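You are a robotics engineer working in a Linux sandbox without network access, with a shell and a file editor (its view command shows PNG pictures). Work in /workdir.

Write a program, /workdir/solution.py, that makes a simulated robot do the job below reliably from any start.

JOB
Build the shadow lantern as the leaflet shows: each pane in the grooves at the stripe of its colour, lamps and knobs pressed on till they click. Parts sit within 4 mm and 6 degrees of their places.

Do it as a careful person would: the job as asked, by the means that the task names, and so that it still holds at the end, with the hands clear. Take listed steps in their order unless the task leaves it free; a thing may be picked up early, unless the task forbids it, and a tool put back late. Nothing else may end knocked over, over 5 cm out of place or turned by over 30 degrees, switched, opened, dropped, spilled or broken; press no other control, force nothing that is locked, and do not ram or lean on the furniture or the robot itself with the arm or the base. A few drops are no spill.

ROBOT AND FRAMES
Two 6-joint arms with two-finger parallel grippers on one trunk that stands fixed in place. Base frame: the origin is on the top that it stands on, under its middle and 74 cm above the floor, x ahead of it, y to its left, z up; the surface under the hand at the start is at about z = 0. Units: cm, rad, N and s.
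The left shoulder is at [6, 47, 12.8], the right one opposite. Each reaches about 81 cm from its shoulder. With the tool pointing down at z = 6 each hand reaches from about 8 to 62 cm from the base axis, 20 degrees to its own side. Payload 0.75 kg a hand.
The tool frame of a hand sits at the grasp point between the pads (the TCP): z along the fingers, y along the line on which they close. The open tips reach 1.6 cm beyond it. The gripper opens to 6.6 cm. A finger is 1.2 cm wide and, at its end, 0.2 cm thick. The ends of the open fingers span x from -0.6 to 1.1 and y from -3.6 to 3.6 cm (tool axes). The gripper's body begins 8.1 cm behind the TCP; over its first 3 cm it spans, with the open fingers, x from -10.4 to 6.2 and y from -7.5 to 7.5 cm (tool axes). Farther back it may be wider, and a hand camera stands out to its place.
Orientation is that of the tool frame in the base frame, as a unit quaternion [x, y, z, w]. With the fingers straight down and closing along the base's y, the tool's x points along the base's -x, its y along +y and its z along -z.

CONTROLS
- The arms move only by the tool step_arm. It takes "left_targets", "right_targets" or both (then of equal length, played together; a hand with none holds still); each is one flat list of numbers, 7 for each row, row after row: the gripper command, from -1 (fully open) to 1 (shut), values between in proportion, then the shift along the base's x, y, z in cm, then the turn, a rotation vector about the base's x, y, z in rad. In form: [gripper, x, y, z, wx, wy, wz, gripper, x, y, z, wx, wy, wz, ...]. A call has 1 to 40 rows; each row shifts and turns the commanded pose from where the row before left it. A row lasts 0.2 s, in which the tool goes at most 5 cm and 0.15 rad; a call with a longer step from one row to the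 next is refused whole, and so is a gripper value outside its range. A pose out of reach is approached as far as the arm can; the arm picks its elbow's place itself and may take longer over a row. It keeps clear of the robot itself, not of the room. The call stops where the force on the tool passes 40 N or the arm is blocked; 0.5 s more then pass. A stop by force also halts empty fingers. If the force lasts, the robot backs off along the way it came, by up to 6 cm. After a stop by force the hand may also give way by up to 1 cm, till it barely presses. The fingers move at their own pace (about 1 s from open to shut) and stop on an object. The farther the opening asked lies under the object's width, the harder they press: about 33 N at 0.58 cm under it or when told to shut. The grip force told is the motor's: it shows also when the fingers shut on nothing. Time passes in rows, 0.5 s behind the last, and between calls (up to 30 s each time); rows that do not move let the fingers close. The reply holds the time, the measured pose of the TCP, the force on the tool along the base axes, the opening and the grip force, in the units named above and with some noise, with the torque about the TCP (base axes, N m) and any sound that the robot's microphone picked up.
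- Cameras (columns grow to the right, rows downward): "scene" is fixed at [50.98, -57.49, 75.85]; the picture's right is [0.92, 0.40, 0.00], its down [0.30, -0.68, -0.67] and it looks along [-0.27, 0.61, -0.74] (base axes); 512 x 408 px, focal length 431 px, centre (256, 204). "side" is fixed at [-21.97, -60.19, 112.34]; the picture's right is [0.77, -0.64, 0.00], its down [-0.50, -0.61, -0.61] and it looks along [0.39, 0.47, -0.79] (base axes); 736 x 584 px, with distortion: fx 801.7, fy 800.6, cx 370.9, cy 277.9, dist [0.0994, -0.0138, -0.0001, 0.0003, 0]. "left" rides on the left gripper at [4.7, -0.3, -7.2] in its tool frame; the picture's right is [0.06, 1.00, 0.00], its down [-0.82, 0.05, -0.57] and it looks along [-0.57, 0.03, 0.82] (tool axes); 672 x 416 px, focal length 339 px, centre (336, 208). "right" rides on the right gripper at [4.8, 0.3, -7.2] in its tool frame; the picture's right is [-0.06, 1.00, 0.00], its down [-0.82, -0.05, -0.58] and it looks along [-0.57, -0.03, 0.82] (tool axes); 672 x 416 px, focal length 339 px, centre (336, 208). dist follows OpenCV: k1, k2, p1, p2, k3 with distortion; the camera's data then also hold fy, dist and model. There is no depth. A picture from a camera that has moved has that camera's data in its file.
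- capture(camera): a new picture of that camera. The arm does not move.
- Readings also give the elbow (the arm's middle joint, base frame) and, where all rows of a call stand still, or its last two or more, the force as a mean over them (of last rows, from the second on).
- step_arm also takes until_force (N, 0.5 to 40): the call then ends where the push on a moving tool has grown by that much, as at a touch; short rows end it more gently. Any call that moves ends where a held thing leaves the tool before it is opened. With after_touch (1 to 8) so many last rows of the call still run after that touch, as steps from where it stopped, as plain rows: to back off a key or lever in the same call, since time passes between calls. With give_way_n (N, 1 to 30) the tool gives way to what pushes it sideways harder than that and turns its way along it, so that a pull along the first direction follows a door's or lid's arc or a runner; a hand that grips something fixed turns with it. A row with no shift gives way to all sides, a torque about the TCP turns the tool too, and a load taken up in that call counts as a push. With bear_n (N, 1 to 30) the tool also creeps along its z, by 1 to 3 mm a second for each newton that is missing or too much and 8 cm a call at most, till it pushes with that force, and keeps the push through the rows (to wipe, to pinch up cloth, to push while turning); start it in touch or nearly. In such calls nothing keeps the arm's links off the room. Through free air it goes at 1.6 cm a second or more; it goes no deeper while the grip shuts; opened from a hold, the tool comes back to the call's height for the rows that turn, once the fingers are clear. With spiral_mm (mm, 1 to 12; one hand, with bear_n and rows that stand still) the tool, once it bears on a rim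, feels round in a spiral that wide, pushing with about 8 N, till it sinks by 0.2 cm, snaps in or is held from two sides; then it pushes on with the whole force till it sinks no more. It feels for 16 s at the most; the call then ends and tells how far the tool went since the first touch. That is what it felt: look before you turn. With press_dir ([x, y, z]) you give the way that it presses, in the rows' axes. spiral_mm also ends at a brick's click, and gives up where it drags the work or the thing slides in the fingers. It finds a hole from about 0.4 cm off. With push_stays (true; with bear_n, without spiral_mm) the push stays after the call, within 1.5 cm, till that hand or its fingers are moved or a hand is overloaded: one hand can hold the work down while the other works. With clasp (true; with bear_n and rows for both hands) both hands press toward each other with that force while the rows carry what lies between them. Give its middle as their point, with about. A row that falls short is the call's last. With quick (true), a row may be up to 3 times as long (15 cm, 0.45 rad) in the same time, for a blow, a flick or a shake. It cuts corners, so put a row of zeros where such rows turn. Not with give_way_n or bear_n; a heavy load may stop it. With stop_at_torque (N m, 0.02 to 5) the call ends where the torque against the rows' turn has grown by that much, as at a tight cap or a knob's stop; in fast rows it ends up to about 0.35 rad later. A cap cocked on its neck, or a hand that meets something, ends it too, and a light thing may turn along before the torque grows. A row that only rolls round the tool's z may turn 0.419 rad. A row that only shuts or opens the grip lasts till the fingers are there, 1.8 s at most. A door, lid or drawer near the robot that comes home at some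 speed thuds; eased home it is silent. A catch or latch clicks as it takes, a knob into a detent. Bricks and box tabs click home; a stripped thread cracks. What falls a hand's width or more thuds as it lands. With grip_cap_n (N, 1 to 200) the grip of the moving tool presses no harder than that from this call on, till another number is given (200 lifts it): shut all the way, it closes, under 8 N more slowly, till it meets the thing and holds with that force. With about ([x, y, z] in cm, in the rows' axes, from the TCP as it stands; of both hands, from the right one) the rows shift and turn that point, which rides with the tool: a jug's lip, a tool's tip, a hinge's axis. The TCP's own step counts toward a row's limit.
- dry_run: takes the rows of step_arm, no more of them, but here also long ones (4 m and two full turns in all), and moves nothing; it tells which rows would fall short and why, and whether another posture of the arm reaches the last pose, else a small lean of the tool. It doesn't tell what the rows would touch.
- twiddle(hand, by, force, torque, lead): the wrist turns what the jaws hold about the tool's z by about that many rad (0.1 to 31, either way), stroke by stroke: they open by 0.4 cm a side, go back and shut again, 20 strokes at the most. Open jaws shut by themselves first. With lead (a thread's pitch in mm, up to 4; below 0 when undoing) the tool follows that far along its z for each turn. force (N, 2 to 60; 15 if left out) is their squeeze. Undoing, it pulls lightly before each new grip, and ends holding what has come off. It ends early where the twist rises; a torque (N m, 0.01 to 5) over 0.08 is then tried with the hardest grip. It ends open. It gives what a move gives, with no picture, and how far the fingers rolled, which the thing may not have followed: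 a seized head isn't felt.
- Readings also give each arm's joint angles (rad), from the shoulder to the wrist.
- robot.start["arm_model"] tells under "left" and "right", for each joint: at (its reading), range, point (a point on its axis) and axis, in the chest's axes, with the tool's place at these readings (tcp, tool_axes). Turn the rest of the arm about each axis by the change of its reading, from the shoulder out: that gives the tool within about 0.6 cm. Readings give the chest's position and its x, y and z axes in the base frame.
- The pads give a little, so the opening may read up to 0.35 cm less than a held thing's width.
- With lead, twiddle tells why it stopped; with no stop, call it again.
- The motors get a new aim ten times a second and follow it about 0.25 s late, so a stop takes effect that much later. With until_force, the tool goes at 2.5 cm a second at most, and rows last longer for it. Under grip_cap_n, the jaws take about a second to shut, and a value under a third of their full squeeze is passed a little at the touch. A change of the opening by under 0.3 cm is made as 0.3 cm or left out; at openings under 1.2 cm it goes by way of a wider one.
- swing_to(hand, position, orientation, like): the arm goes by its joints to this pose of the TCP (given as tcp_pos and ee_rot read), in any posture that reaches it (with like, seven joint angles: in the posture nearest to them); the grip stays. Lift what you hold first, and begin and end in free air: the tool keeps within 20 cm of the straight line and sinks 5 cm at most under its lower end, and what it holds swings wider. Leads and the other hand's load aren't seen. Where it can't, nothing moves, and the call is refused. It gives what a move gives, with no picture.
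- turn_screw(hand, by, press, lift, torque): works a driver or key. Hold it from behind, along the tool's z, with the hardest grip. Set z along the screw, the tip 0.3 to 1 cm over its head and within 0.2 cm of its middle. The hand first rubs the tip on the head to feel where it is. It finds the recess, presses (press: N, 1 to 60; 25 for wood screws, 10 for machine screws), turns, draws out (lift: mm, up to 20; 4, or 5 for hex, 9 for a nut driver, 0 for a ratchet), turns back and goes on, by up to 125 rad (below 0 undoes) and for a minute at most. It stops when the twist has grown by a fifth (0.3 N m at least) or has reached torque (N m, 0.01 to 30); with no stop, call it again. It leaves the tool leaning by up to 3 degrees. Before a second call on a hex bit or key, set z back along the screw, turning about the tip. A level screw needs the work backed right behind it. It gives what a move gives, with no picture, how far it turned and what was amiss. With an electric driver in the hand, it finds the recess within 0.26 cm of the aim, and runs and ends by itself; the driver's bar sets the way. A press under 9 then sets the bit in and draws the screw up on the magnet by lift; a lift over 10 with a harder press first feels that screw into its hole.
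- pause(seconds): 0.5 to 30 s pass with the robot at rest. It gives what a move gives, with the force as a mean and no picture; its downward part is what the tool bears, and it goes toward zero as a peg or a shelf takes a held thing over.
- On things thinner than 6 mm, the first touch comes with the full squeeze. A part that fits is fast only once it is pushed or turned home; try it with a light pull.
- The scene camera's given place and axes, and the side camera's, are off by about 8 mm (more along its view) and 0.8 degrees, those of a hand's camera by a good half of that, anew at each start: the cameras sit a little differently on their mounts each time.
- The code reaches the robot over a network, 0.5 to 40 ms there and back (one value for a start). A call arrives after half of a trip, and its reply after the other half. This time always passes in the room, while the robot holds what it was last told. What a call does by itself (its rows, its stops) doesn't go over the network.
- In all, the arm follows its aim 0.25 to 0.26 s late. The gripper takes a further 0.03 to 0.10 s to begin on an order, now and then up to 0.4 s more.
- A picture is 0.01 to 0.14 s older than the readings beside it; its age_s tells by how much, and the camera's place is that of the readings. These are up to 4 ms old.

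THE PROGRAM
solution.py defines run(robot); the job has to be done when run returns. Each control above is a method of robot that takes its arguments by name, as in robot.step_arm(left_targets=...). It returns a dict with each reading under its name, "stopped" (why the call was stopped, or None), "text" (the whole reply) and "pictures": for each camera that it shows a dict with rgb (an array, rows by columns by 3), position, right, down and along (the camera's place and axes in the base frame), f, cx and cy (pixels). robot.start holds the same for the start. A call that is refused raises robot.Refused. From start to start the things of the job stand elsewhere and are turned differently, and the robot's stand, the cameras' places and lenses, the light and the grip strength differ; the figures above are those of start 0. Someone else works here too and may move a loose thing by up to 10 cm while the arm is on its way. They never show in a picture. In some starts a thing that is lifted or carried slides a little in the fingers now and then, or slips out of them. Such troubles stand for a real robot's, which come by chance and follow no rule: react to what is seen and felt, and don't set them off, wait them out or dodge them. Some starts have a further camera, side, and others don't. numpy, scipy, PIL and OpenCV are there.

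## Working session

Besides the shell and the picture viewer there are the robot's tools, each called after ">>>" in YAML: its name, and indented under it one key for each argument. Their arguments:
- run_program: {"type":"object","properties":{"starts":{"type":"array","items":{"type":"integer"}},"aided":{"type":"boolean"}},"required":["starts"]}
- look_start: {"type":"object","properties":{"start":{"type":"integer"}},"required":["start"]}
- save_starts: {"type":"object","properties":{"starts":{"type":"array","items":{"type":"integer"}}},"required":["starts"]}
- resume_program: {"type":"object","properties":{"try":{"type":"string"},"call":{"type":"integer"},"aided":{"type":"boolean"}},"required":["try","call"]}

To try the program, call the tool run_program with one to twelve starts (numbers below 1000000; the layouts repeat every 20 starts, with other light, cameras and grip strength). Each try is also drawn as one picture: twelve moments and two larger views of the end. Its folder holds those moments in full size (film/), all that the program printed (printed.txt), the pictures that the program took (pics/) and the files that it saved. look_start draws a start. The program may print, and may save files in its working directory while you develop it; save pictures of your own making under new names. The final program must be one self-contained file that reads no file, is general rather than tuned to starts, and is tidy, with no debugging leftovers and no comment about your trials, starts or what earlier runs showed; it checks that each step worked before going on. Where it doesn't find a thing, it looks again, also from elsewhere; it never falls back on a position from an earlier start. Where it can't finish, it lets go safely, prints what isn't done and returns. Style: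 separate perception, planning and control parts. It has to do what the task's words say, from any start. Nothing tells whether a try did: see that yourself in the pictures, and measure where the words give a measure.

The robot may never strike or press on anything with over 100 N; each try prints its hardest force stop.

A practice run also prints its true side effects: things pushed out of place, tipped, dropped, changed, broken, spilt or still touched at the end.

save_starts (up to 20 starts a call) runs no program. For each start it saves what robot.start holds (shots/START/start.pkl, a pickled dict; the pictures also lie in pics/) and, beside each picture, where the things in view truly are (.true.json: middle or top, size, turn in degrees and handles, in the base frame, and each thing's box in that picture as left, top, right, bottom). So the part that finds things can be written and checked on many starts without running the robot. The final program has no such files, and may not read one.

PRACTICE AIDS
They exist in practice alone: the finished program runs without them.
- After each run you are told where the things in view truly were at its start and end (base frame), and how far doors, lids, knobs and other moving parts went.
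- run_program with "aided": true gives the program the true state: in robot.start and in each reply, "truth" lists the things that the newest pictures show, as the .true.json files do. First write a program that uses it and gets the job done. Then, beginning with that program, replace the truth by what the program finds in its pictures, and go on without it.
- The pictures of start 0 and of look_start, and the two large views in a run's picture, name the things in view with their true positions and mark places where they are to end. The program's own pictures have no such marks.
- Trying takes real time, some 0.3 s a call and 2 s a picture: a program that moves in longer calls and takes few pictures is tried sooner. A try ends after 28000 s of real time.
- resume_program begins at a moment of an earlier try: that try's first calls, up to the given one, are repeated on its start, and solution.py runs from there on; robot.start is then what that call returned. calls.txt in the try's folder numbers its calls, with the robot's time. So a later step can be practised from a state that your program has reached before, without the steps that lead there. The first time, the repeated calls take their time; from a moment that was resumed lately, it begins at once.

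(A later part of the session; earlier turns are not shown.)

```bash
cd /workdir; cat > summ.py <<'E'
import json,glob,pickle
for s in range(20):
    allt={}
    for f in sorted(glob.glob(f'shots/{s}/pics/*.true.json')):
        for t in json.load(open(f))['things']:
            allt[(t['name'],tuple(t['centre']))]=t
    st=pickle.load(open(f'shots/{s}/start.pkl','rb'))
    print('== start',s,st['left_tcp_pos'],st['right_tcp_pos'],'scene',st['pictures']['scene']['position'],st['pictures']['scene']['rgb'].shape,st['pictures']['scene']['f'],list(st['pictures']), st['pictures']['left']['f'],st['pictures']['left']['rgb'].shape)
    print('  ','; '.join(f"{t['name'].replace('lantern ','')} {t['centre']} {t['yaw']}" for t in allt.values()))
E
python3 summ.py
```

```text
== start 0 [33.46, 25.07, 27.22] [28.01, -6.96, 24.74] scene [ 50.98 -57.49  75.85] (408, 512, 3) 431.0 ['scene', 'right', 'left', 'side'] 338.7 (416, 672, 3)
   base [31.1, -4.4, 1.9] 171.0; bamboo spindle [37.0, -34.5, 7.2] -90.0; picture drum [28.0, -34.5, 3.9] -90.0; vane wheel [19.0, -33.5, 1.7] -90.0; post [39.5, 25.0, 8.2] -90.0; post [39.5, 20.0, 8.2] -90.0; post [39.5, 15.0, 8.2] -90.0; post [39.5, 10.0, 8.2] -90.0; red pane [24.9, -23.0, 6.1] -90.0; yellow pane [29.9, -23.0, 6.1] -90.0; red pane [34.9, -23.0, 6.1] -90.0; yellow pane [39.9, -23.0, 6.1] -90.0; top frame [24.5, 12.8, 1.6] -90.0; little lamp [18.0, -19.0, 1.8] -90.0; little lamp [18.0, -23.5, 1.8] -90.0; gold knob [18.5, 26.0, 1.7] -90.0
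== start 1 [30.51, 17.81, 26.66] [34.03, -9.13, 21.78] scene [-10.47  36.44  84.1 ] (408, 512, 3) 464.3 ['scene', 'right', 'left', 'side'] 338.7 (416, 672, 3)
   base [19.8, -4.7, 1.9] -4.0; bamboo spindle [37.0, -34.5, 7.2] -90.0; picture drum [28.0, -34.5, 3.9] -90.0; vane wheel [19.0, -33.5, 1.7] -90.0; post [39.5, 25.0, 8.2] -90.0; post [39.5, 20.0, 8.2] -90.0; post [39.5, 15.0, 8.2] -90.0; post [39.5, 10.0, 8.2] -90.0; red pane [24.9, -23.0, 6.1] -90.0; yellow pane [29.9, -23.0, 6.1] -90.0; red pane [34.9, -23.0, 6.1] -90.0; yellow pane [39.9, -23.0, 6.1] -90.0; top frame [24.5, 12.8, 1.6] -90.0; little lamp [18.0, -19.0, 1.8] -90.0; little lamp [18.0, -23.5, 1.8] -90.0; gold knob [18.5, 26.0, 1.7] -90.0
== start 2 [34.49, 23.49, 21.86] [34.91, -5.23, 21.65] scene [-19.08  44.93  68.85] (408, 512, 3) 501.5 ['scene', 'right', 'left', 'side'] 338.7 (416, 672, 3)
   base [25.2, -3.9, 1.9] -95.0; bamboo spindle [37.0, -34.5, 7.2] -90.0; picture drum [28.0, -34.5, 3.9] -90.0; vane wheel [19.0, -33.5, 1.7] -90.0; post [39.5, 25.0, 8.2] -90.0; post [39.5, 20.0, 8.2] -90.0; post [39.5, 15.0, 8.2] -90.0; post [39.5, 10.0, 8.2] -90.0; red pane [24.9, -23.0, 6.1] -90.0; yellow pane [29.9, -23.0, 6.1] -90.0; red pane [34.9, -23.0, 6.1] -90.0; yellow pane [39.9, -23.0, 6.1] -90.0; top frame [24.5, 12.8, 1.6] -90.0; little lamp [18.0, -19.0, 1.8] -90.0; little lamp [18.0, -23.5, 1.8] -90.0; gold knob [18.5, 26.0, 1.7] -90.0
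== start 3 [29.89, 18.9, 25.85] [34.94, -4.92, 21.73] scene [51.97 67.29 58.96] (408, 512, 3) 518.9 ['scene', 'right', 'left', 'side'] 338.7 (416, 672, 3)
   base [36.1, -0.7, 1.9] 0.0; bamboo spindle [41.7, -31.2, 7.2] -91.0; picture drum [32.7, -31.1, 3.9] -91.0; vane wheel [23.7, -30.0, 1.7] -91.0; post [44.5, 30.0, 8.2] -90.0; post [44.5, 25.0, 8.2] -90.0; post [44.5, 20.0, 8.2] -90.0; post [44.5, 15.0, 8.2] -90.0; red pane [29.8, -19.6, 6.1] -91.0; yellow pane [34.8, -19.6, 6.1] -91.0; red pane [39.8, -19.7, 6.1] -91.0; yellow pane [44.8, -19.7, 6.1] -91.0; top frame [29.5, 17.8, 1.6] -90.0; little lamp [22.9, -15.5, 1.8] -91.0; little lamp [22.9, -20.0, 1.8] -91.0; gold knob [23.5, 31.0, 1.7] -90.0
== start 4 [28.92, 20.35, 28.29] [34.89, -5.44, 21.65] scene [-5.87 42.83 81.49] (408, 512, 3) 471.0 ['scene', 'right', 'left', 'side'] 338.7 (416, 672, 3)
   base [19.1, -6.3, 1.9] -92.0; bamboo spindle [37.0, -34.5, 7.2] -90.0; picture drum [28.0, -34.5, 3.9] -90.0; vane wheel [19.0, -33.5, 1.7] -90.0; post [39.5, 25.0, 8.2] -90.0; post [39.5, 20.0, 8.2] -90.0; post [39.5, 15.0, 8.2] -90.0; post [39.5, 10.0, 8.2] -90.0; red pane [24.9, -23.0, 6.1] -90.0; yellow pane [29.9, -23.0, 6.1] -90.0; red pane [34.9, -23.0, 6.1] -90.0; yellow pane [39.9, -23.0, 6.1] -90.0; top frame [24.5, 12.8, 1.6] -90.0; little lamp [18.0, -19.0, 1.8] -90.0; little lamp [18.0, -23.5, 1.8] -90.0; gold knob [18.5, 26.0, 1.7] -90.0
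== start 5 [35.67, 21.68, 21.85] [27.75, -7.91, 26.89] scene [-7.74 39.1  82.06] (408, 512, 3) 479.3 ['scene', 'right', 'left', 'side'] 338.7 (416, 672, 3)
   base [20.4, -4.9, 1.9] -89.0; bamboo spindle [37.1, -34.8, 7.2] -89.0; picture drum [28.1, -35.0, 3.9] -89.0; vane wheel [19.1, -34.1, 1.7] -89.0; post [39.5, 25.0, 8.2] -90.0; post [39.5, 20.0, 8.2] -90.0; post [39.5, 15.0, 8.2] -90.0; post [39.5, 10.0, 8.2] -90.0; red pane [24.8, -23.5, 6.1] -89.0; yellow pane [29.8, -23.4, 6.1] -89.0; red pane [34.8, -23.3, 6.1] -89.0; yellow pane [39.8, -23.2, 6.1] -89.0; top frame [24.5, 12.8, 1.6] -90.0; little lamp [17.8, -19.7, 1.8] -89.0; little lamp [17.9, -24.2, 1.8] -89.0; gold knob [18.5, 26.0, 1.7] -90.0
== start 6 [36.78, 19.7, 21.85] [34.33, -8.16, 21.77] scene [ 56.52 -63.64  69.1 ] (408, 512, 3) 442.3 ['scene', 'right', 'left', 'side'] 338.7 (416, 672, 3)
   base [30.9, -5.6, 1.9] -178.0; bamboo spindle [42.0, -34.5, 7.2] -90.0; picture drum [33.0, -34.5, 3.9] -90.0; vane wheel [24.0, -33.5, 1.7] -90.0; post [44.5, 25.0, 8.2] -90.0; post [44.5, 20.0, 8.2] -90.0; post [44.5, 15.0, 8.2] -90.0; post [44.5, 10.0, 8.2] -90.0; red pane [29.9, -23.0, 6.1] -90.0; yellow pane [34.9, -23.0, 6.1] -90.0; red pane [39.9, -23.0, 6.1] -90.0; yellow pane [44.9, -23.0, 6.1] -90.0; top frame [29.5, 12.8, 1.6] -90.0; little lamp [23.0, -19.0, 1.8] -90.0; little lamp [23.0, -23.5, 1.8] -90.0; gold knob [23.5, 26.0, 1.7] -90.0
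== start 7 [35.61, 21.74, 21.81] [34.93, -5.0, 21.61] scene [-23.02  48.43  61.15] (408, 512, 3) 499.2 ['scene', 'right', 'left', 'side'] 338.7 (416, 672, 3)
   base [25.9, -4.1, 1.9] -85.0; bamboo spindle [37.0, -34.5, 7.2] -90.0; picture drum [28.0, -34.5, 3.9] -90.0; vane wheel [19.0, -33.5, 1.7] -90.0; post [39.5, 25.0, 8.2] -90.0; post [39.5, 20.0, 8.2] -90.0; post [39.5, 15.0, 8.2] -90.0; post [39.5, 10.0, 8.2] -90.0; red pane [24.9, -23.0, 6.1] -90.0; yellow pane [29.9, -23.0, 6.1] -90.0; red pane [34.9, -23.0, 6.1] -90.0; yellow pane [39.9, -23.0, 6.1] -90.0; top frame [24.5, 12.8, 1.6] -90.0; little lamp [18.0, -19.0, 1.8] -90.0; little lamp [18.0, -23.5, 1.8] -90.0; gold knob [18.5, 26.0, 1.7] -90.0
== start 8 [43.15, 35.66, 21.93] [34.73, -6.0, 21.74] scene [-4.18 46.66 78.59] (408, 512, 3) 453.8 ['scene', 'right', 'left', 'side'] 338.7 (416, 672, 3)
   base [30.6, 0.2, 1.9] -8.0; bamboo spindle [42.0, -29.5, 7.2] -90.0; picture drum [33.0, -29.5, 3.9] -90.0; vane wheel [24.0, -28.5, 1.7] -90.0; post [44.5, 30.0, 8.2] -90.0; post [44.5, 25.0, 8.2] -90.0; post [44.5, 20.0, 8.2] -90.0; post [44.5, 15.0, 8.2] -90.0; red pane [29.9, -18.0, 6.1] -90.0; yellow pane [34.9, -18.0, 6.1] -90.0; red pane [39.9, -18.0, 6.1] -90.0; yellow pane [44.9, -18.0, 6.1] -90.0; top frame [29.5, 17.8, 1.6] -90.0; little lamp [23.0, -14.0, 1.8] -90.0; little lamp [23.0, -18.5, 1.8] -90.0; gold knob [23.5, 31.0, 1.7] -90.0
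== start 9 [30.74, 17.44, 24.8] [33.67, -10.59, 24.26] scene [43.26 50.1  78.4 ] (408, 512, 3) 452.2 ['scene', 'right', 'left', 'side'] 338.7 (416, 672, 3)
   base [24.5, -5.0, 1.9] -8.0; bamboo spindle [42.0, -34.5, 7.2] -90.0; picture drum [33.0, -34.5, 3.9] -90.0; vane wheel [24.0, -33.5, 1.7] -90.0; post [44.5, 25.0, 8.2] -90.0; post [44.5, 20.0, 8.2] -90.0; post [44.5, 15.0, 8.2] -90.0; post [44.5, 10.0, 8.2] -90.0; red pane [29.9, -23.0, 6.1] -90.0; yellow pane [34.9, -23.0, 6.1] -90.0; red pane [39.9, -23.0, 6.1] -90.0; yellow pane [44.9, -23.0, 6.1] -90.0; top frame [29.5, 12.8, 1.6] -90.0; little lamp [23.0, -19.0, 1.8] -90.0; little lamp [23.0, -23.5, 1.8] -90.0; gold knob [23.5, 26.0, 1.7] -90.0
== start 10 [33.31, 25.24, 24.16] [34.71, -6.23, 21.62] scene [-4.34 46.51 76.3 ] (408, 512, 3) 510.2 ['scene', 'right', 'left', 'side'] 338.7 (416, 672, 3)
   base [27.0, -5.2, 1.9] -96.0; bamboo spindle [37.0, -34.5, 7.2] -90.0; picture drum [28.0, -34.5, 3.9] -90.0; vane wheel [19.0, -33.5, 1.7] -90.0; post [39.5, 25.0, 8.2] -90.0; post [39.5, 20.0, 8.2] -90.0; post [39.5, 15.0, 8.2] -90.0; post [39.5, 10.0, 8.2] -90.0; red pane [24.9, -23.0, 6.1] -90.0; yellow pane [29.9, -23.0, 6.1] -90.0; red pane [34.9, -23.0, 6.1] -90.0; yellow pane [39.9, -23.0, 6.1] -90.0; top frame [24.5, 12.8, 1.6] -90.0; little lamp [18.0, -19.0, 1.8] -90.0; little lamp [18.0, -23.5, 1.8] -90.0; gold knob [18.5, 26.0, 1.7] -90.0
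== start 11 [32.13, 26.83, 27.86] [28.83, -1.5, 21.65] scene [-25.12  53.14  59.36] (408, 512, 3) 507.4 ['scene', 'right', 'left', 'side'] 338.7 (416, 672, 3)
   base [22.1, -0.6, 1.9] -98.0; bamboo spindle [36.3, -30.2, 7.2] -92.0; picture drum [27.3, -30.0, 3.9] -92.0; vane wheel [18.3, -28.7, 1.7] -92.0; post [39.4, 29.5, 8.2] -92.0; post [39.1, 24.5, 8.2] -92.0; post [38.9, 19.5, 8.2] -92.0; post [38.7, 14.5, 8.2] -92.0; red pane [24.5, -18.4, 6.1] -92.0; yellow pane [29.5, -18.5, 6.1] -92.0; red pane [34.5, -18.6, 6.1] -92.0; yellow pane [39.5, -18.8, 6.1] -92.0; top frame [23.8, 17.9, 1.6] -92.0; little lamp [17.7, -14.2, 1.8] -92.0; little lamp [17.6, -18.7, 1.8] -92.0; gold knob [18.4, 31.4, 1.7] -92.0
== start 12 [30.47, 17.94, 27.24] [34.96, -4.59, 21.77] scene [-22.57  44.96  65.78] (408, 512, 3) 498.0 ['scene', 'right', 'left', 'side'] 338.7 (416, 672, 3)
   base [28.1, -4.3, 1.9] -102.0; bamboo spindle [37.0, -34.5, 7.2] -90.0; picture drum [28.0, -34.5, 3.9] -90.0; vane wheel [19.0, -33.5, 1.7] -90.0; post [39.7, 25.1, 8.2] -90.0; post [39.6, 20.1, 8.2] -90.0; post [39.6, 15.1, 8.2] -90.0; post [39.6, 10.1, 8.2] -90.0; red pane [24.9, -23.0, 6.1] -90.0; yellow pane [29.9, -23.0, 6.1] -90.0; red pane [34.9, -23.0, 6.1] -90.0; yellow pane [39.9, -23.0, 6.1] -90.0; top frame [24.6, 13.0, 1.6] -90.0; little lamp [18.0, -19.0, 1.8] -90.0; little lamp [18.0, -23.5, 1.8] -90.0; gold knob [18.7, 26.2, 1.7] -90.0
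== start 13 [34.47, 23.54, 21.98] [34.84, -5.73, 21.76] scene [-27.27  44.62  63.42] (408, 512, 3) 556.4 ['scene', 'right', 'left', 'side'] 338.7 (416, 672, 3)
   base [21.0, -5.6, 1.9] -80.0; bamboo spindle [37.0, -34.5, 7.2] -90.0; picture drum [28.0, -34.5, 3.9] -90.0; vane wheel [19.0, -33.5, 1.7] -90.0; post [39.5, 25.0, 8.2] -90.0; post [39.5, 20.0, 8.2] -90.0; post [39.5, 15.0, 8.2] -90.0; post [39.5, 10.0, 8.2] -90.0; red pane [24.9, -23.0, 6.1] -90.0; yellow pane [29.9, -23.0, 6.1] -90.0; red pane [34.9, -23.0, 6.1] -90.0; yellow pane [39.9, -23.0, 6.1] -90.0; top frame [24.5, 12.8, 1.6] -90.0; little lamp [18.0, -19.0, 1.8] -90.0; little lamp [18.0, -23.5, 1.8] -90.0; gold knob [18.5, 26.0, 1.7] -90.0
== start 14 [29.6, 29.62, 32.41] [28.41, -5.02, 24.35] scene [58.99 93.74 82.26] (408, 512, 3) 560.5 ['scene', 'right', 'left', 'side'] 338.7 (416, 672, 3)
   base [25.2, -1.2, 1.9] -90.0; bamboo spindle [42.2, -31.1, 7.2] -89.0; picture drum [33.2, -31.3, 3.9] -89.0; vane wheel [24.1, -30.4, 1.7] -89.0; post [44.5, 30.0, 8.2] -90.0; post [44.5, 25.0, 8.2] -90.0; post [44.5, 20.0, 8.2] -90.0; post [44.5, 15.0, 8.2] -90.0; red pane [29.9, -19.8, 6.1] -89.0; yellow pane [34.9, -19.7, 6.1] -89.0; red pane [39.9, -19.6, 6.1] -89.0; yellow pane [44.9, -19.6, 6.1] -89.0; top frame [29.5, 17.8, 1.6] -90.0; little lamp [22.9, -16.0, 1.8] -89.0; little lamp [23.0, -20.5, 1.8] -89.0; gold knob [23.5, 31.0, 1.7] -90.0
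== start 15 [31.11, 16.75, 25.49] [34.14, -8.66, 21.66] scene [-17.25  57.49  59.01] (408, 512, 3) 487.3 ['scene', 'right', 'left', 'side'] 338.7 (416, 672, 3)
   base [19.3, -4.7, 1.9] -96.0; bamboo spindle [37.0, -34.5, 7.2] -90.0; picture drum [28.0, -34.5, 3.9] -90.0; vane wheel [19.0, -33.5, 1.7] -90.0; post [39.5, 25.0, 8.2] -90.0; post [39.5, 20.0, 8.2] -90.0; post [39.5, 15.0, 8.2] -90.0; post [39.5, 10.0, 8.2] -90.0; red pane [24.9, -23.0, 6.1] -90.0; yellow pane [29.9, -23.0, 6.1] -90.0; red pane [34.9, -23.0, 6.1] -90.0; yellow pane [39.9, -23.0, 6.1] -90.0; top frame [24.5, 12.8, 1.6] -90.0; little lamp [18.0, -19.0, 1.8] -90.0; little lamp [18.0, -23.5, 1.8] -90.0; gold knob [18.5, 26.0, 1.7] -90.0
== start 16 [36.37, 35.21, 30.47] [39.54, -47.08, 20.33] scene [-21.85  -9.   137.89] (408, 512, 3) 560.5 ['scene', 'right', 'left', 'side'] 338.7 (416, 672, 3)
   base [22.3, -0.4, 1.9] -18.0; bamboo spindle [32.1, -29.9, 7.2] -89.0; picture drum [23.1, -30.0, 3.9] -89.0; vane wheel [14.0, -29.2, 1.7] -89.0; post [34.5, 30.0, 8.2] -90.0; post [34.5, 25.0, 8.2] -90.0; post [34.5, 20.0, 8.2] -90.0; post [34.5, 15.0, 8.2] -90.0; red pane [19.7, -18.6, 6.1] -89.0; yellow pane [24.7, -18.5, 6.1] -89.0; red pane [29.7, -18.4, 6.1] -89.0; yellow pane [34.7, -18.3, 6.1] -89.0; top frame [19.5, 17.8, 1.6] -90.0; little lamp [12.7, -14.7, 1.8] -89.0; little lamp [12.8, -19.2, 1.8] -89.0; gold knob [13.5, 31.0, 1.7] -90.0
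== start 17 [30.8, 37.97, 29.75] [39.58, -46.98, 20.35] scene [-16.95  49.86  85.5 ] (408, 512, 3) 468.8 ['scene', 'right', 'left', 'side'] 338.7 (416, 672, 3)
   base [16.1, 0.5, 1.9] -83.0; bamboo spindle [31.4, -31.3, 7.2] -90.0; picture drum [22.4, -31.3, 3.9] -90.0; vane wheel [13.4, -30.2, 1.7] -90.0; post [34.5, 30.0, 8.2] -90.0; post [34.5, 25.0, 8.2] -90.0; post [34.5, 20.0, 8.2] -90.0; post [34.5, 15.0, 8.2] -90.0; red pane [19.4, -19.8, 6.1] -90.0; yellow pane [24.4, -19.8, 6.1] -90.0; red pane [29.4, -19.8, 6.1] -90.0; yellow pane [34.4, -19.8, 6.1] -90.0; top frame [19.5, 17.8, 1.6] -90.0; little lamp [12.5, -15.7, 1.8] -90.0; little lamp [12.5, -20.2, 1.8] -90.0; gold knob [13.5, 31.0, 1.7] -90.0
== start 18 [36.07, 21.04, 21.82] [34.73, -6.29, 21.66] scene [-15.72  36.18  79.17] (408, 512, 3) 497.4 ['scene', 'right', 'left', 'side'] 338.7 (416, 672, 3)
   base [22.9, -5.7, 1.9] -95.0; bamboo spindle [36.5, -36.1, 7.2] -92.0; picture drum [27.5, -35.8, 3.9] -92.0; vane wheel [18.6, -34.5, 1.7] -92.0; post [39.5, 25.0, 8.2] -90.0; post [39.5, 20.0, 8.2] -90.0; post [39.5, 15.0, 8.2] -90.0; post [39.5, 10.0, 8.2] -90.0; red pane [24.8, -24.2, 6.1] -92.0; yellow pane [29.8, -24.4, 6.1] -92.0; red pane [34.8, -24.6, 6.1] -92.0; yellow pane [39.8, -24.7, 6.1] -92.0; top frame [24.5, 12.8, 1.6] -90.0; little lamp [18.1, -20.0, 1.8] -92.0; little lamp [17.9, -24.5, 1.8] -92.0; gold knob [18.5, 26.0, 1.7] -90.0
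== start 19 [29.72, 29.47, 31.59] [28.95, 0.09, 21.75] scene [-12.45  45.47  77.38] (408, 512, 3) 475.4 ['scene', 'right', 'left', 'side'] 338.7 (416, 672, 3)
   base [31.0, -0.2, 1.9] 94.0; bamboo spindle [36.9, -30.6, 7.2] -87.0; picture drum [27.9, -31.1, 3.9] -87.0; vane wheel [18.8, -30.5, 1.7] -87.0; post [39.5, 30.0, 8.2] -90.0; post [39.5, 25.0, 8.2] -90.0; post [39.5, 20.0, 8.2] -90.0; post [39.5, 15.0, 8.2] -90.0; red pane [24.2, -19.7, 6.1] -87.0; yellow pane [29.2, -19.5, 6.1] -87.0; red pane [34.2, -19.2, 6.1] -87.0; yellow pane [39.2, -19.0, 6.1] -87.0; top frame [24.5, 17.8, 1.6] -90.0; little lamp [17.1, -16.1, 1.8] -87.0; little lamp [17.3, -20.6, 1.8] -87.0; gold knob [18.5, 31.0, 1.7] -90.0
```

```bash
cd /workdir; cat > mont.py <<'E'
import sys,cv2,numpy as np
def mont(files,out,cols,scale=1.0,crop=None):
    ims=[]
    for f in files:
        im=cv2.imread(f) if isinstance(f,str) else f
        if crop: im=im[crop[1]:crop[3],crop[0]:crop[2]]
        if scale!=1: im=cv2.resize(im,None,fx=scale,fy=scale,interpolation=cv2.INTER_CUBIC if scale>1 else cv2.INTER_AREA)
        im=im.copy()
        if isinstance(f,str): cv2.putText(im,f[-28:],(3,12),0,0.4,(0,255,0),1)
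        ims.append(im)
    h=max(i.shape[0] for i in ims);w=max(i.shape[1] for i in ims)
    rows=(len(ims)+cols-1)//cols
    M=np.zeros((rows*h,cols*w,3),np.uint8)
    for k,i in enumerate(ims):
        M[k//cols*h:k//cols*h+i.shape[0],k%cols*w:k%cols*w+i.shape[1]]=i
    cv2.imwrite(out,M)
if __name__=='__main__':
    mont(sys.argv[4:],sys.argv[1],int(sys.argv[2]),float(sys.argv[3]))
E
mkdir -p v; python3 mont.py v/a.png 4 1 $(for i in 0 1 2 3 4 5 6 7 8 9 10 11; do echo shots/$i/pics/000_scene.png; done); python3 mont.py v/b.png 4 1 $(for i in 12 13 14 15 16 17 18 19; do echo shots/$i/pics/000_scene.png; done)
```

```text
(no output)
```

View /workdir/v/a.png

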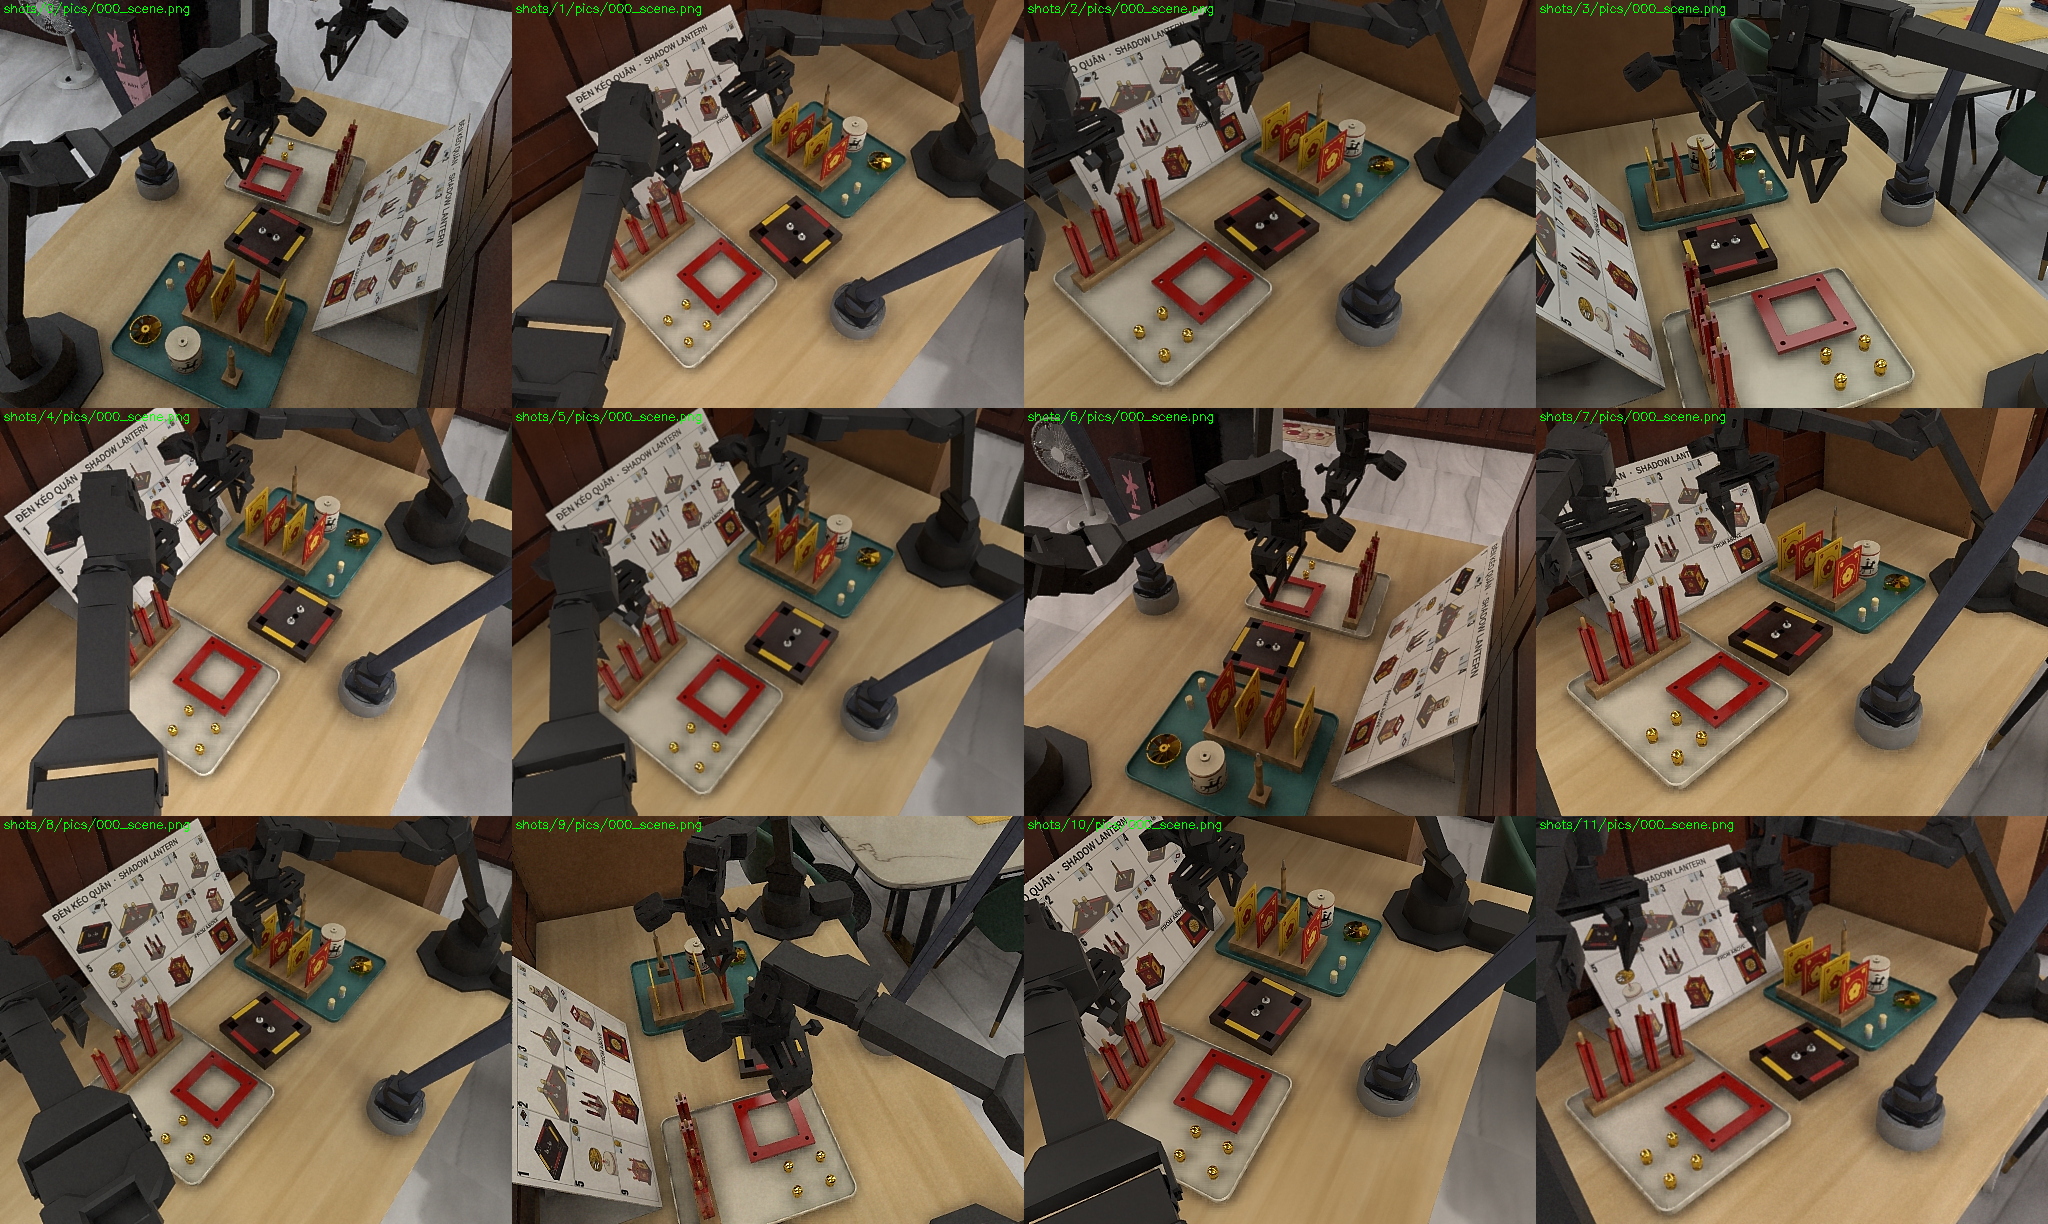

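View /workdir/v/b.png

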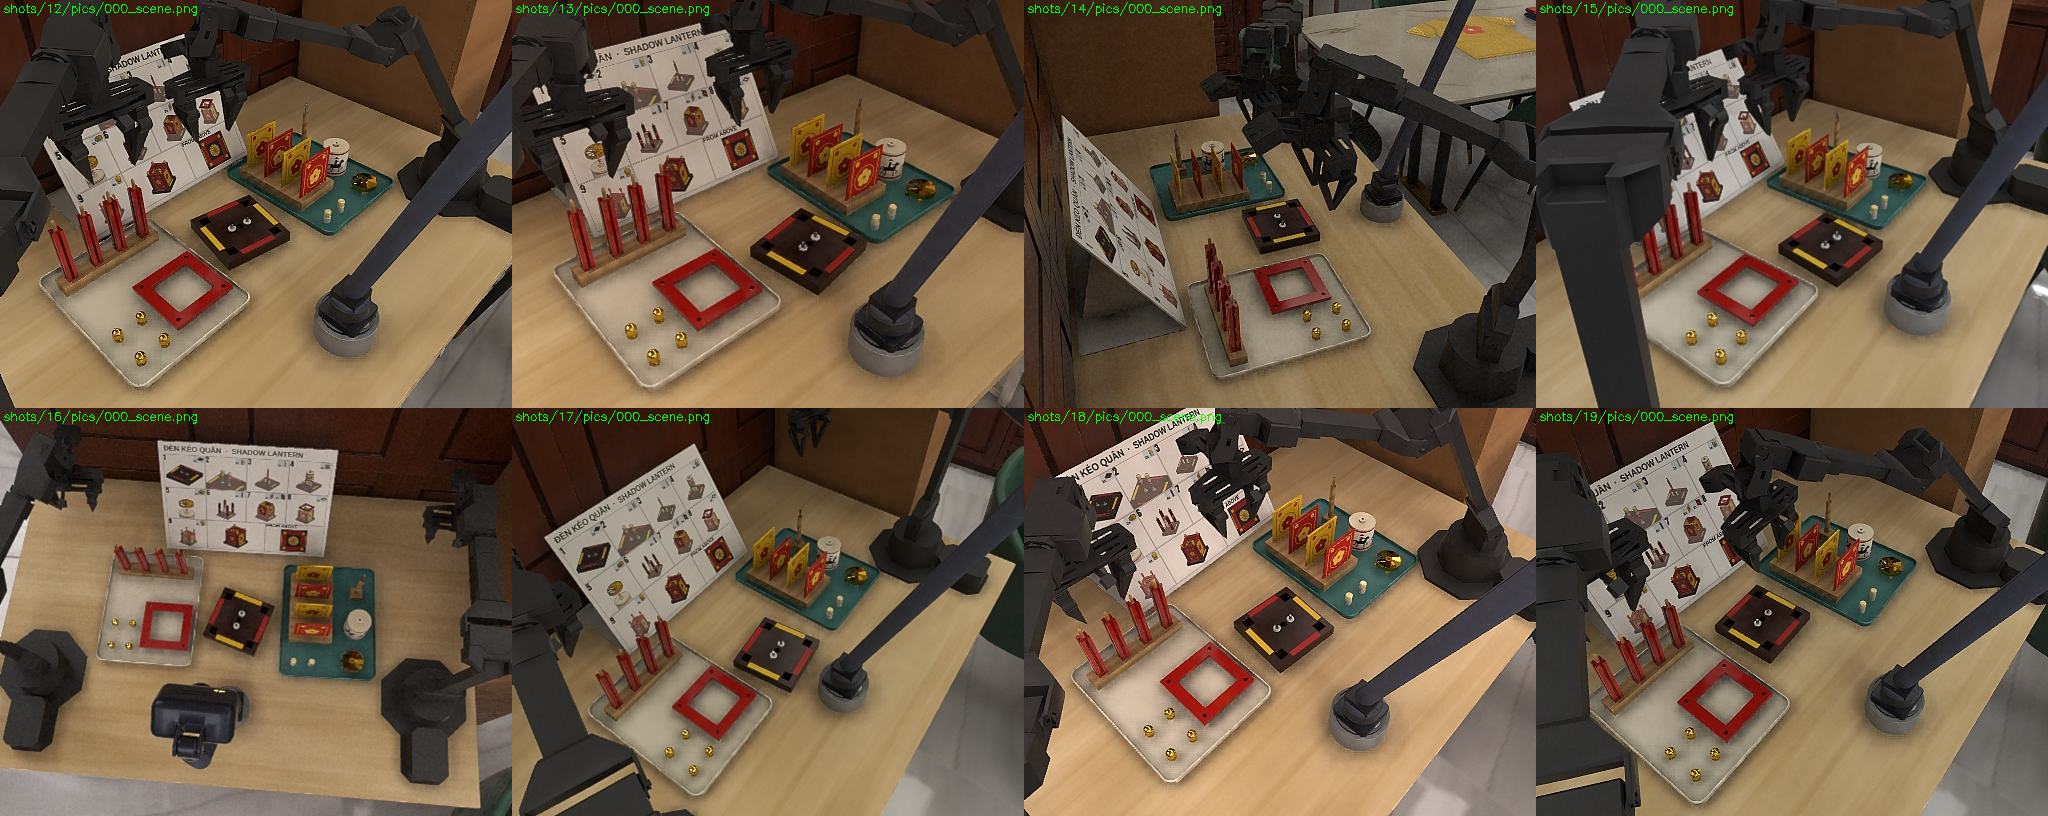

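>>> look_start:
  start: 16

```text
clock: 0.0
left_tcp_pos: [36.37, 35.21, 30.47]
left_ee_rot: [0.0, 1.0, 0.003, -0.006]
left_ft_force: [0.1, 0.2, 0.1]
left_ft_torque: [-0.01, 0.03, 0.01]
left_finger_gap: 6.6
left_finger_force: 0.0
left_joint angles: [0.372, -0.073, 0.0, 1.398, -0.002, 1.831, 0.37]
left_elbow: [9.5, 45.6, 43.21]
right_tcp_pos: [39.54, -47.08, 20.33]
right_ee_rot: [-0.001, 1.0, -0.002, -0.007]
right_ft_force: [0.5, -0.8, 0.1]
right_ft_torque: [0.04, 0.01, 0.01]
right_finger_gap: 6.6
right_finger_force: 0.2
right_joint angles: [0.0, -0.066, 0.0, 1.731, -0.003, 1.491, -0.003]
right_elbow: [10.01, -47.0, 43.1]
chest position: [0.0, 0.01, 12.81]
chest axes: [[1.0, 0.0, 0.0], [0.0, 1.0, 0.0], [0.0, 0.0, 1.0]]
pictures: runs/002_start16/pics/000_scene.png, runs/002_start16/pics/000_right.png, runs/002_start16/pics/000_left.png, runs/002_start16/pics/000_side.png
```

```bash
cd /workdir; python3 mont.py v/a.png 3 1 $(for i in 0 1 2 3 4 5 6 7 8 9 10 11; do echo shots/$i/pics/000_right.png; done); python3 -c "
import pickle
for s in range(20):
    st=pickle.load(open(f'shots/{s}/start.pkl','rb'))
    p=st['pictures']['side']; print(s,p['position'],p['rgb'].shape,p['f'], st['chest position'], st['arm_model']['left']['point'][0])
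"
```

```text
0 [-21.97 -60.19 112.34] (584, 736, 3) 801.7 [-0.01, -0.0, 12.78] [6.0, 47.0, -4.8]
1 [-15.51 -27.79 129.41] (584, 736, 3) 801.7 [0.0, 0.02, 12.8] [6.0, 47.0, -4.8]
2 [-18.4  -22.7  127.33] (584, 736, 3) 801.7 [0.0, 0.01, 12.81] [6.0, 47.0, -4.8]
3 [-11.3    2.17 130.14] (584, 736, 3) 801.7 [-0.01, 0.0, 12.81] [6.0, 47.0, -4.8]
4 [  8.09 -15.5  100.59] (584, 736, 3) 647.2 [0.0, -0.01, 12.79] [6.0, 47.0, -4.8]
5 [-17.33 -34.28 126.9 ] (584, 736, 3) 801.7 [-0.01, 0.01, 12.82] [6.0, 47.0, -4.8]
6 [ -7.79   2.94 129.89] (584, 736, 3) 801.7 [0.01, -0.02, 12.78] [6.0, 47.0, -4.8]
7 [ -8.46 -20.63 130.9 ] (584, 736, 3) 801.7 [0.01, -0.01, 12.8] [6.0, 47.0, -4.8]
8 [-12.93  11.46 127.42] (584, 736, 3) 801.7 [-0.01, 0.0, 12.81] [6.0, 47.0, -4.8]
9 [ 12.11 -11.52 100.68] (584, 736, 3) 581.7 [-0.01, -0.0, 12.8] [6.0, 47.0, -4.8]
10 [  5.72 -13.56  98.67] (584, 736, 3) 563.2 [-0.02, -0.0, 12.8] [6.0, 47.0, -4.8]
11 [ 4.02  8.06 98.52] (584, 736, 3) 661.6 [0.0, 0.0, 12.8] [6.0, 47.0, -4.8]
12 [ 41.06 -23.7   97.02] (584, 736, 3) 576.7 [-0.01, -0.01, 12.8] [6.0, 47.0, -4.8]
13 [ 3.68  6.61 98.92] (584, 736, 3) 695.8 [-0.0, 0.0, 12.81] [6.0, 47.0, -4.8]
14 [ -1.27 -11.56  97.79] (584, 736, 3) 629.6 [-0.01, -0.01, 12.8] [6.0, 47.0, -4.8]
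15 [-10.65 -28.45 130.85] (584, 736, 3) 801.7 [0.02, 0.01, 12.81] [6.0, 47.0, -4.8]
16 [ 45.82 -14.48 104.73] (584, 736, 3) 685.4 [0.0, 0.01, 12.81] [6.0, 47.0, -4.8]
17 [-17.97  -2.16 141.28] (584, 736, 3) 801.7 [0.01, 0.0, 12.8] [6.0, 47.0, -4.8]
18 [-14.02 -11.88 130.86] (584, 736, 3) 801.7 [0.01, -0.01, 12.81] [6.0, 47.0, -4.8]
19 [-17.75 -17.49 128.2 ] (584, 736, 3) 801.7 [0.01, -0.01, 12.8] [6.0, 47.0, -4.8]
```

View /workdir/v/a.png

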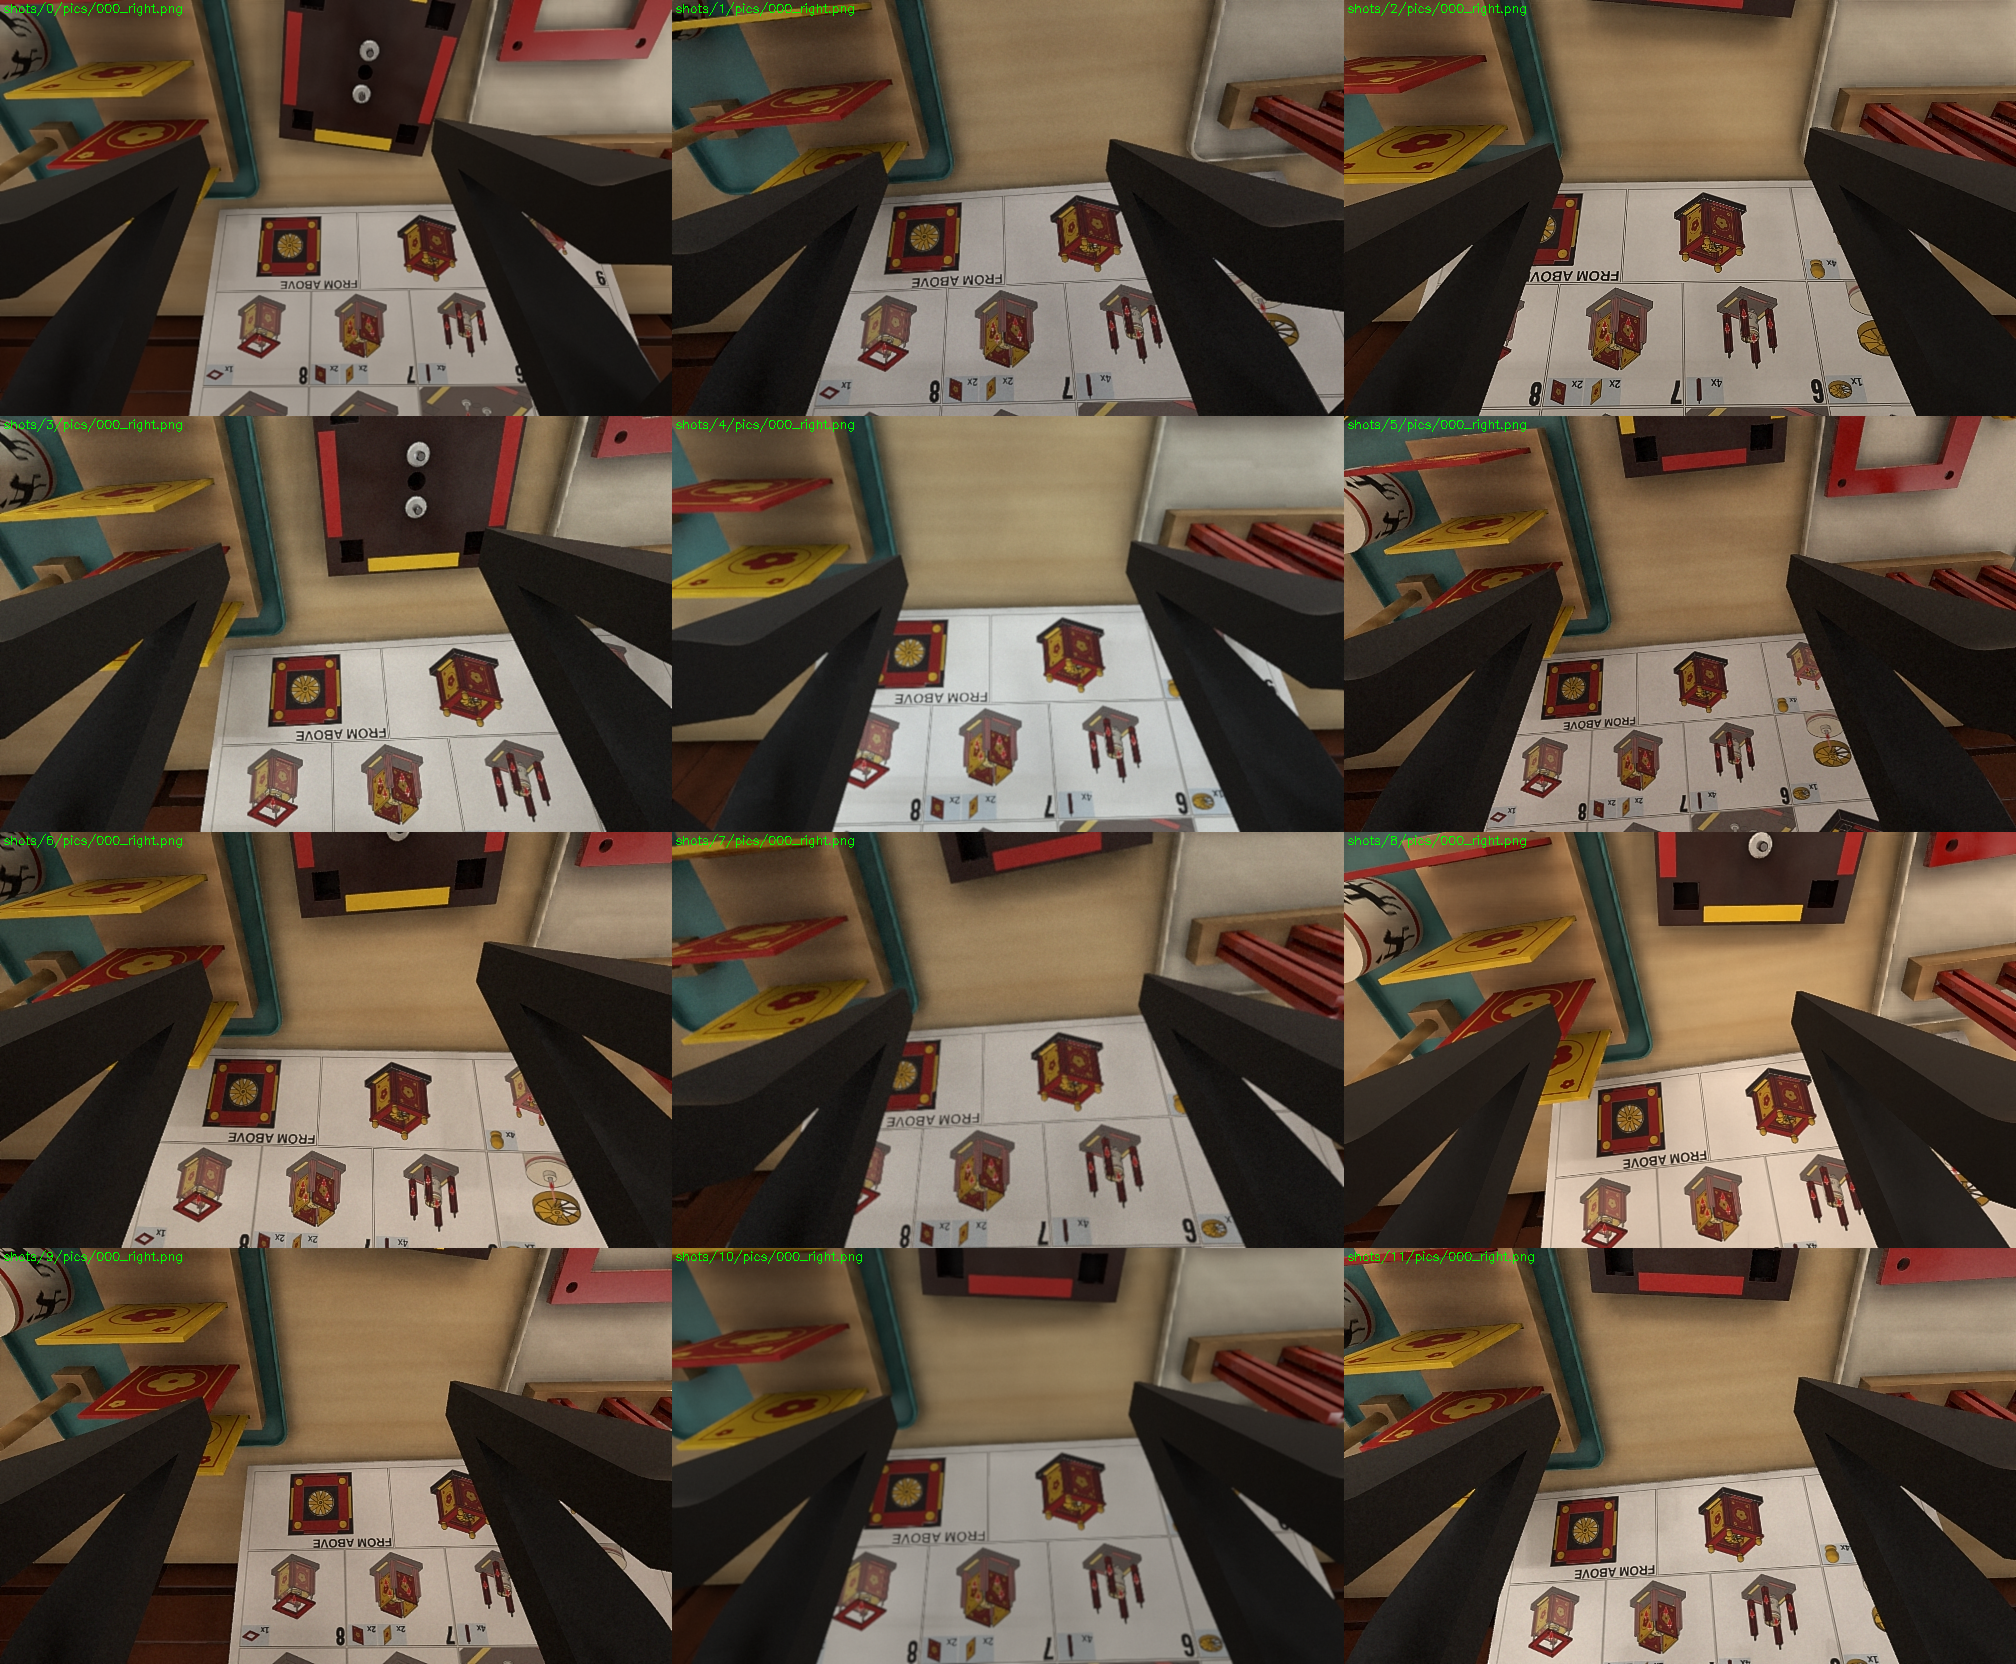

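```bash
cd /workdir; mkdir -p dev; cat > dev/xlib.py <<'E'
import numpy as np, pickle, time
from scipy.spatial.transform import Rotation as Rot
DOWN=np.array([[-1.,0,0],[0,1,0],[0,0,-1]])
def rz(d): return Rot.from_euler('z',d,degrees=True).as_matrix()
def ry(d): return Rot.from_euler('y',d,degrees=True).as_matrix()
def rx(d): return Rot.from_euler('x',d,degrees=True).as_matrix()
class X:
    def __init__(s,robot):
        s.r=robot; s.last=robot.start; s.log=[]; s.g={'left':-1,'right':-1}
        s.cmd={h:s.pose(h) for h in('left','right')}
    def pose(s,h):
        return np.array(s.last[h+'_tcp_pos'],float),Rot.from_quat(s.last[h+'_ee_rot']).as_matrix()
    def rec(s,tag,rep):
        s.log.append((tag,rep,{h:(s.cmd[h][0].copy(),s.cmd[h][1].copy()) for h in s.cmd}))
    def go(s,h,p,R=None,g=None,v=4.0,w=0.14,hold=0,tag='',**kw):
        p0,R0=s.cmd[h]; p=np.array(p,float); R=R0 if R is None else R
        if g is not None: s.g[h]=g
        rv=Rot.from_matrix(R@R0.T).as_rotvec()
        n=int(max(1,np.ceil(np.linalg.norm(p-p0)/v),np.ceil(np.linalg.norm(rv)/w)))
        rows=[s.g[h],*((p-p0)/n),*(rv/n)]*n+[s.g[h],0,0,0,0,0,0]*hold
        t=time.time()
        s.last=s.r.step_arm(**{h+'_targets':[float(x) for x in rows]},**kw)
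        s.cmd[h]=(p,R)
        q,Q=s.pose(h)
        print(tag,h,'cmd',p.round(2),'err',(q-p).round(2),np.degrees(Rot.from_matrix(Q@R.T).as_rotvec()).round(2),'F',s.last[h+'_ft_force'],'gap',s.last[h+'_finger_gap'],'stop',s.last['stopped'],'pics',list(s.last.get('pictures',{})),'t',s.last['clock'])
        s.rec('go'+tag,s.last)
        return s.last
    def cap(s,c,tag=''):
        r=s.r.capture(camera=c); s.rec('cap'+tag,r); return r
    def save(s,n='log.pkl'): pickle.dump(s.log,open(n,'wb'))
E
cat > dev/e1.py <<'E'
def run(robot):
    x=X(robot)
    try:
        r=x.go('left',[25,35,30]); print(r['text']); print(r.keys())
        x.go('right',[28,-7,32])
        x.go('right',[28,-5,35],ry(-20)@DOWN); r=x.cap('right'); print(r['text'],r.keys())
        for p in ([40,-8,34],[40,4,34],[36,-8,22],[36,3,24]):
            x.go('right',p,ry(-15)@DOWN); x.cap('right')
        x.go('right',[28,-5,28],DOWN)
        x.go('right',[26,-4.4,16],ry(25)@DOWN); x.cap('right')
        x.go('right',[26,-4.4,10],ry(25)@DOWN); x.cap('right')
        x.go('right',[22,-4.4,9],DOWN); x.cap('right')
        x.cap('scene'); x.cap('side')
    finally: x.save()
E
cat dev/xlib.py dev/e1.py > solution.py
```

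```text
(no output)
```

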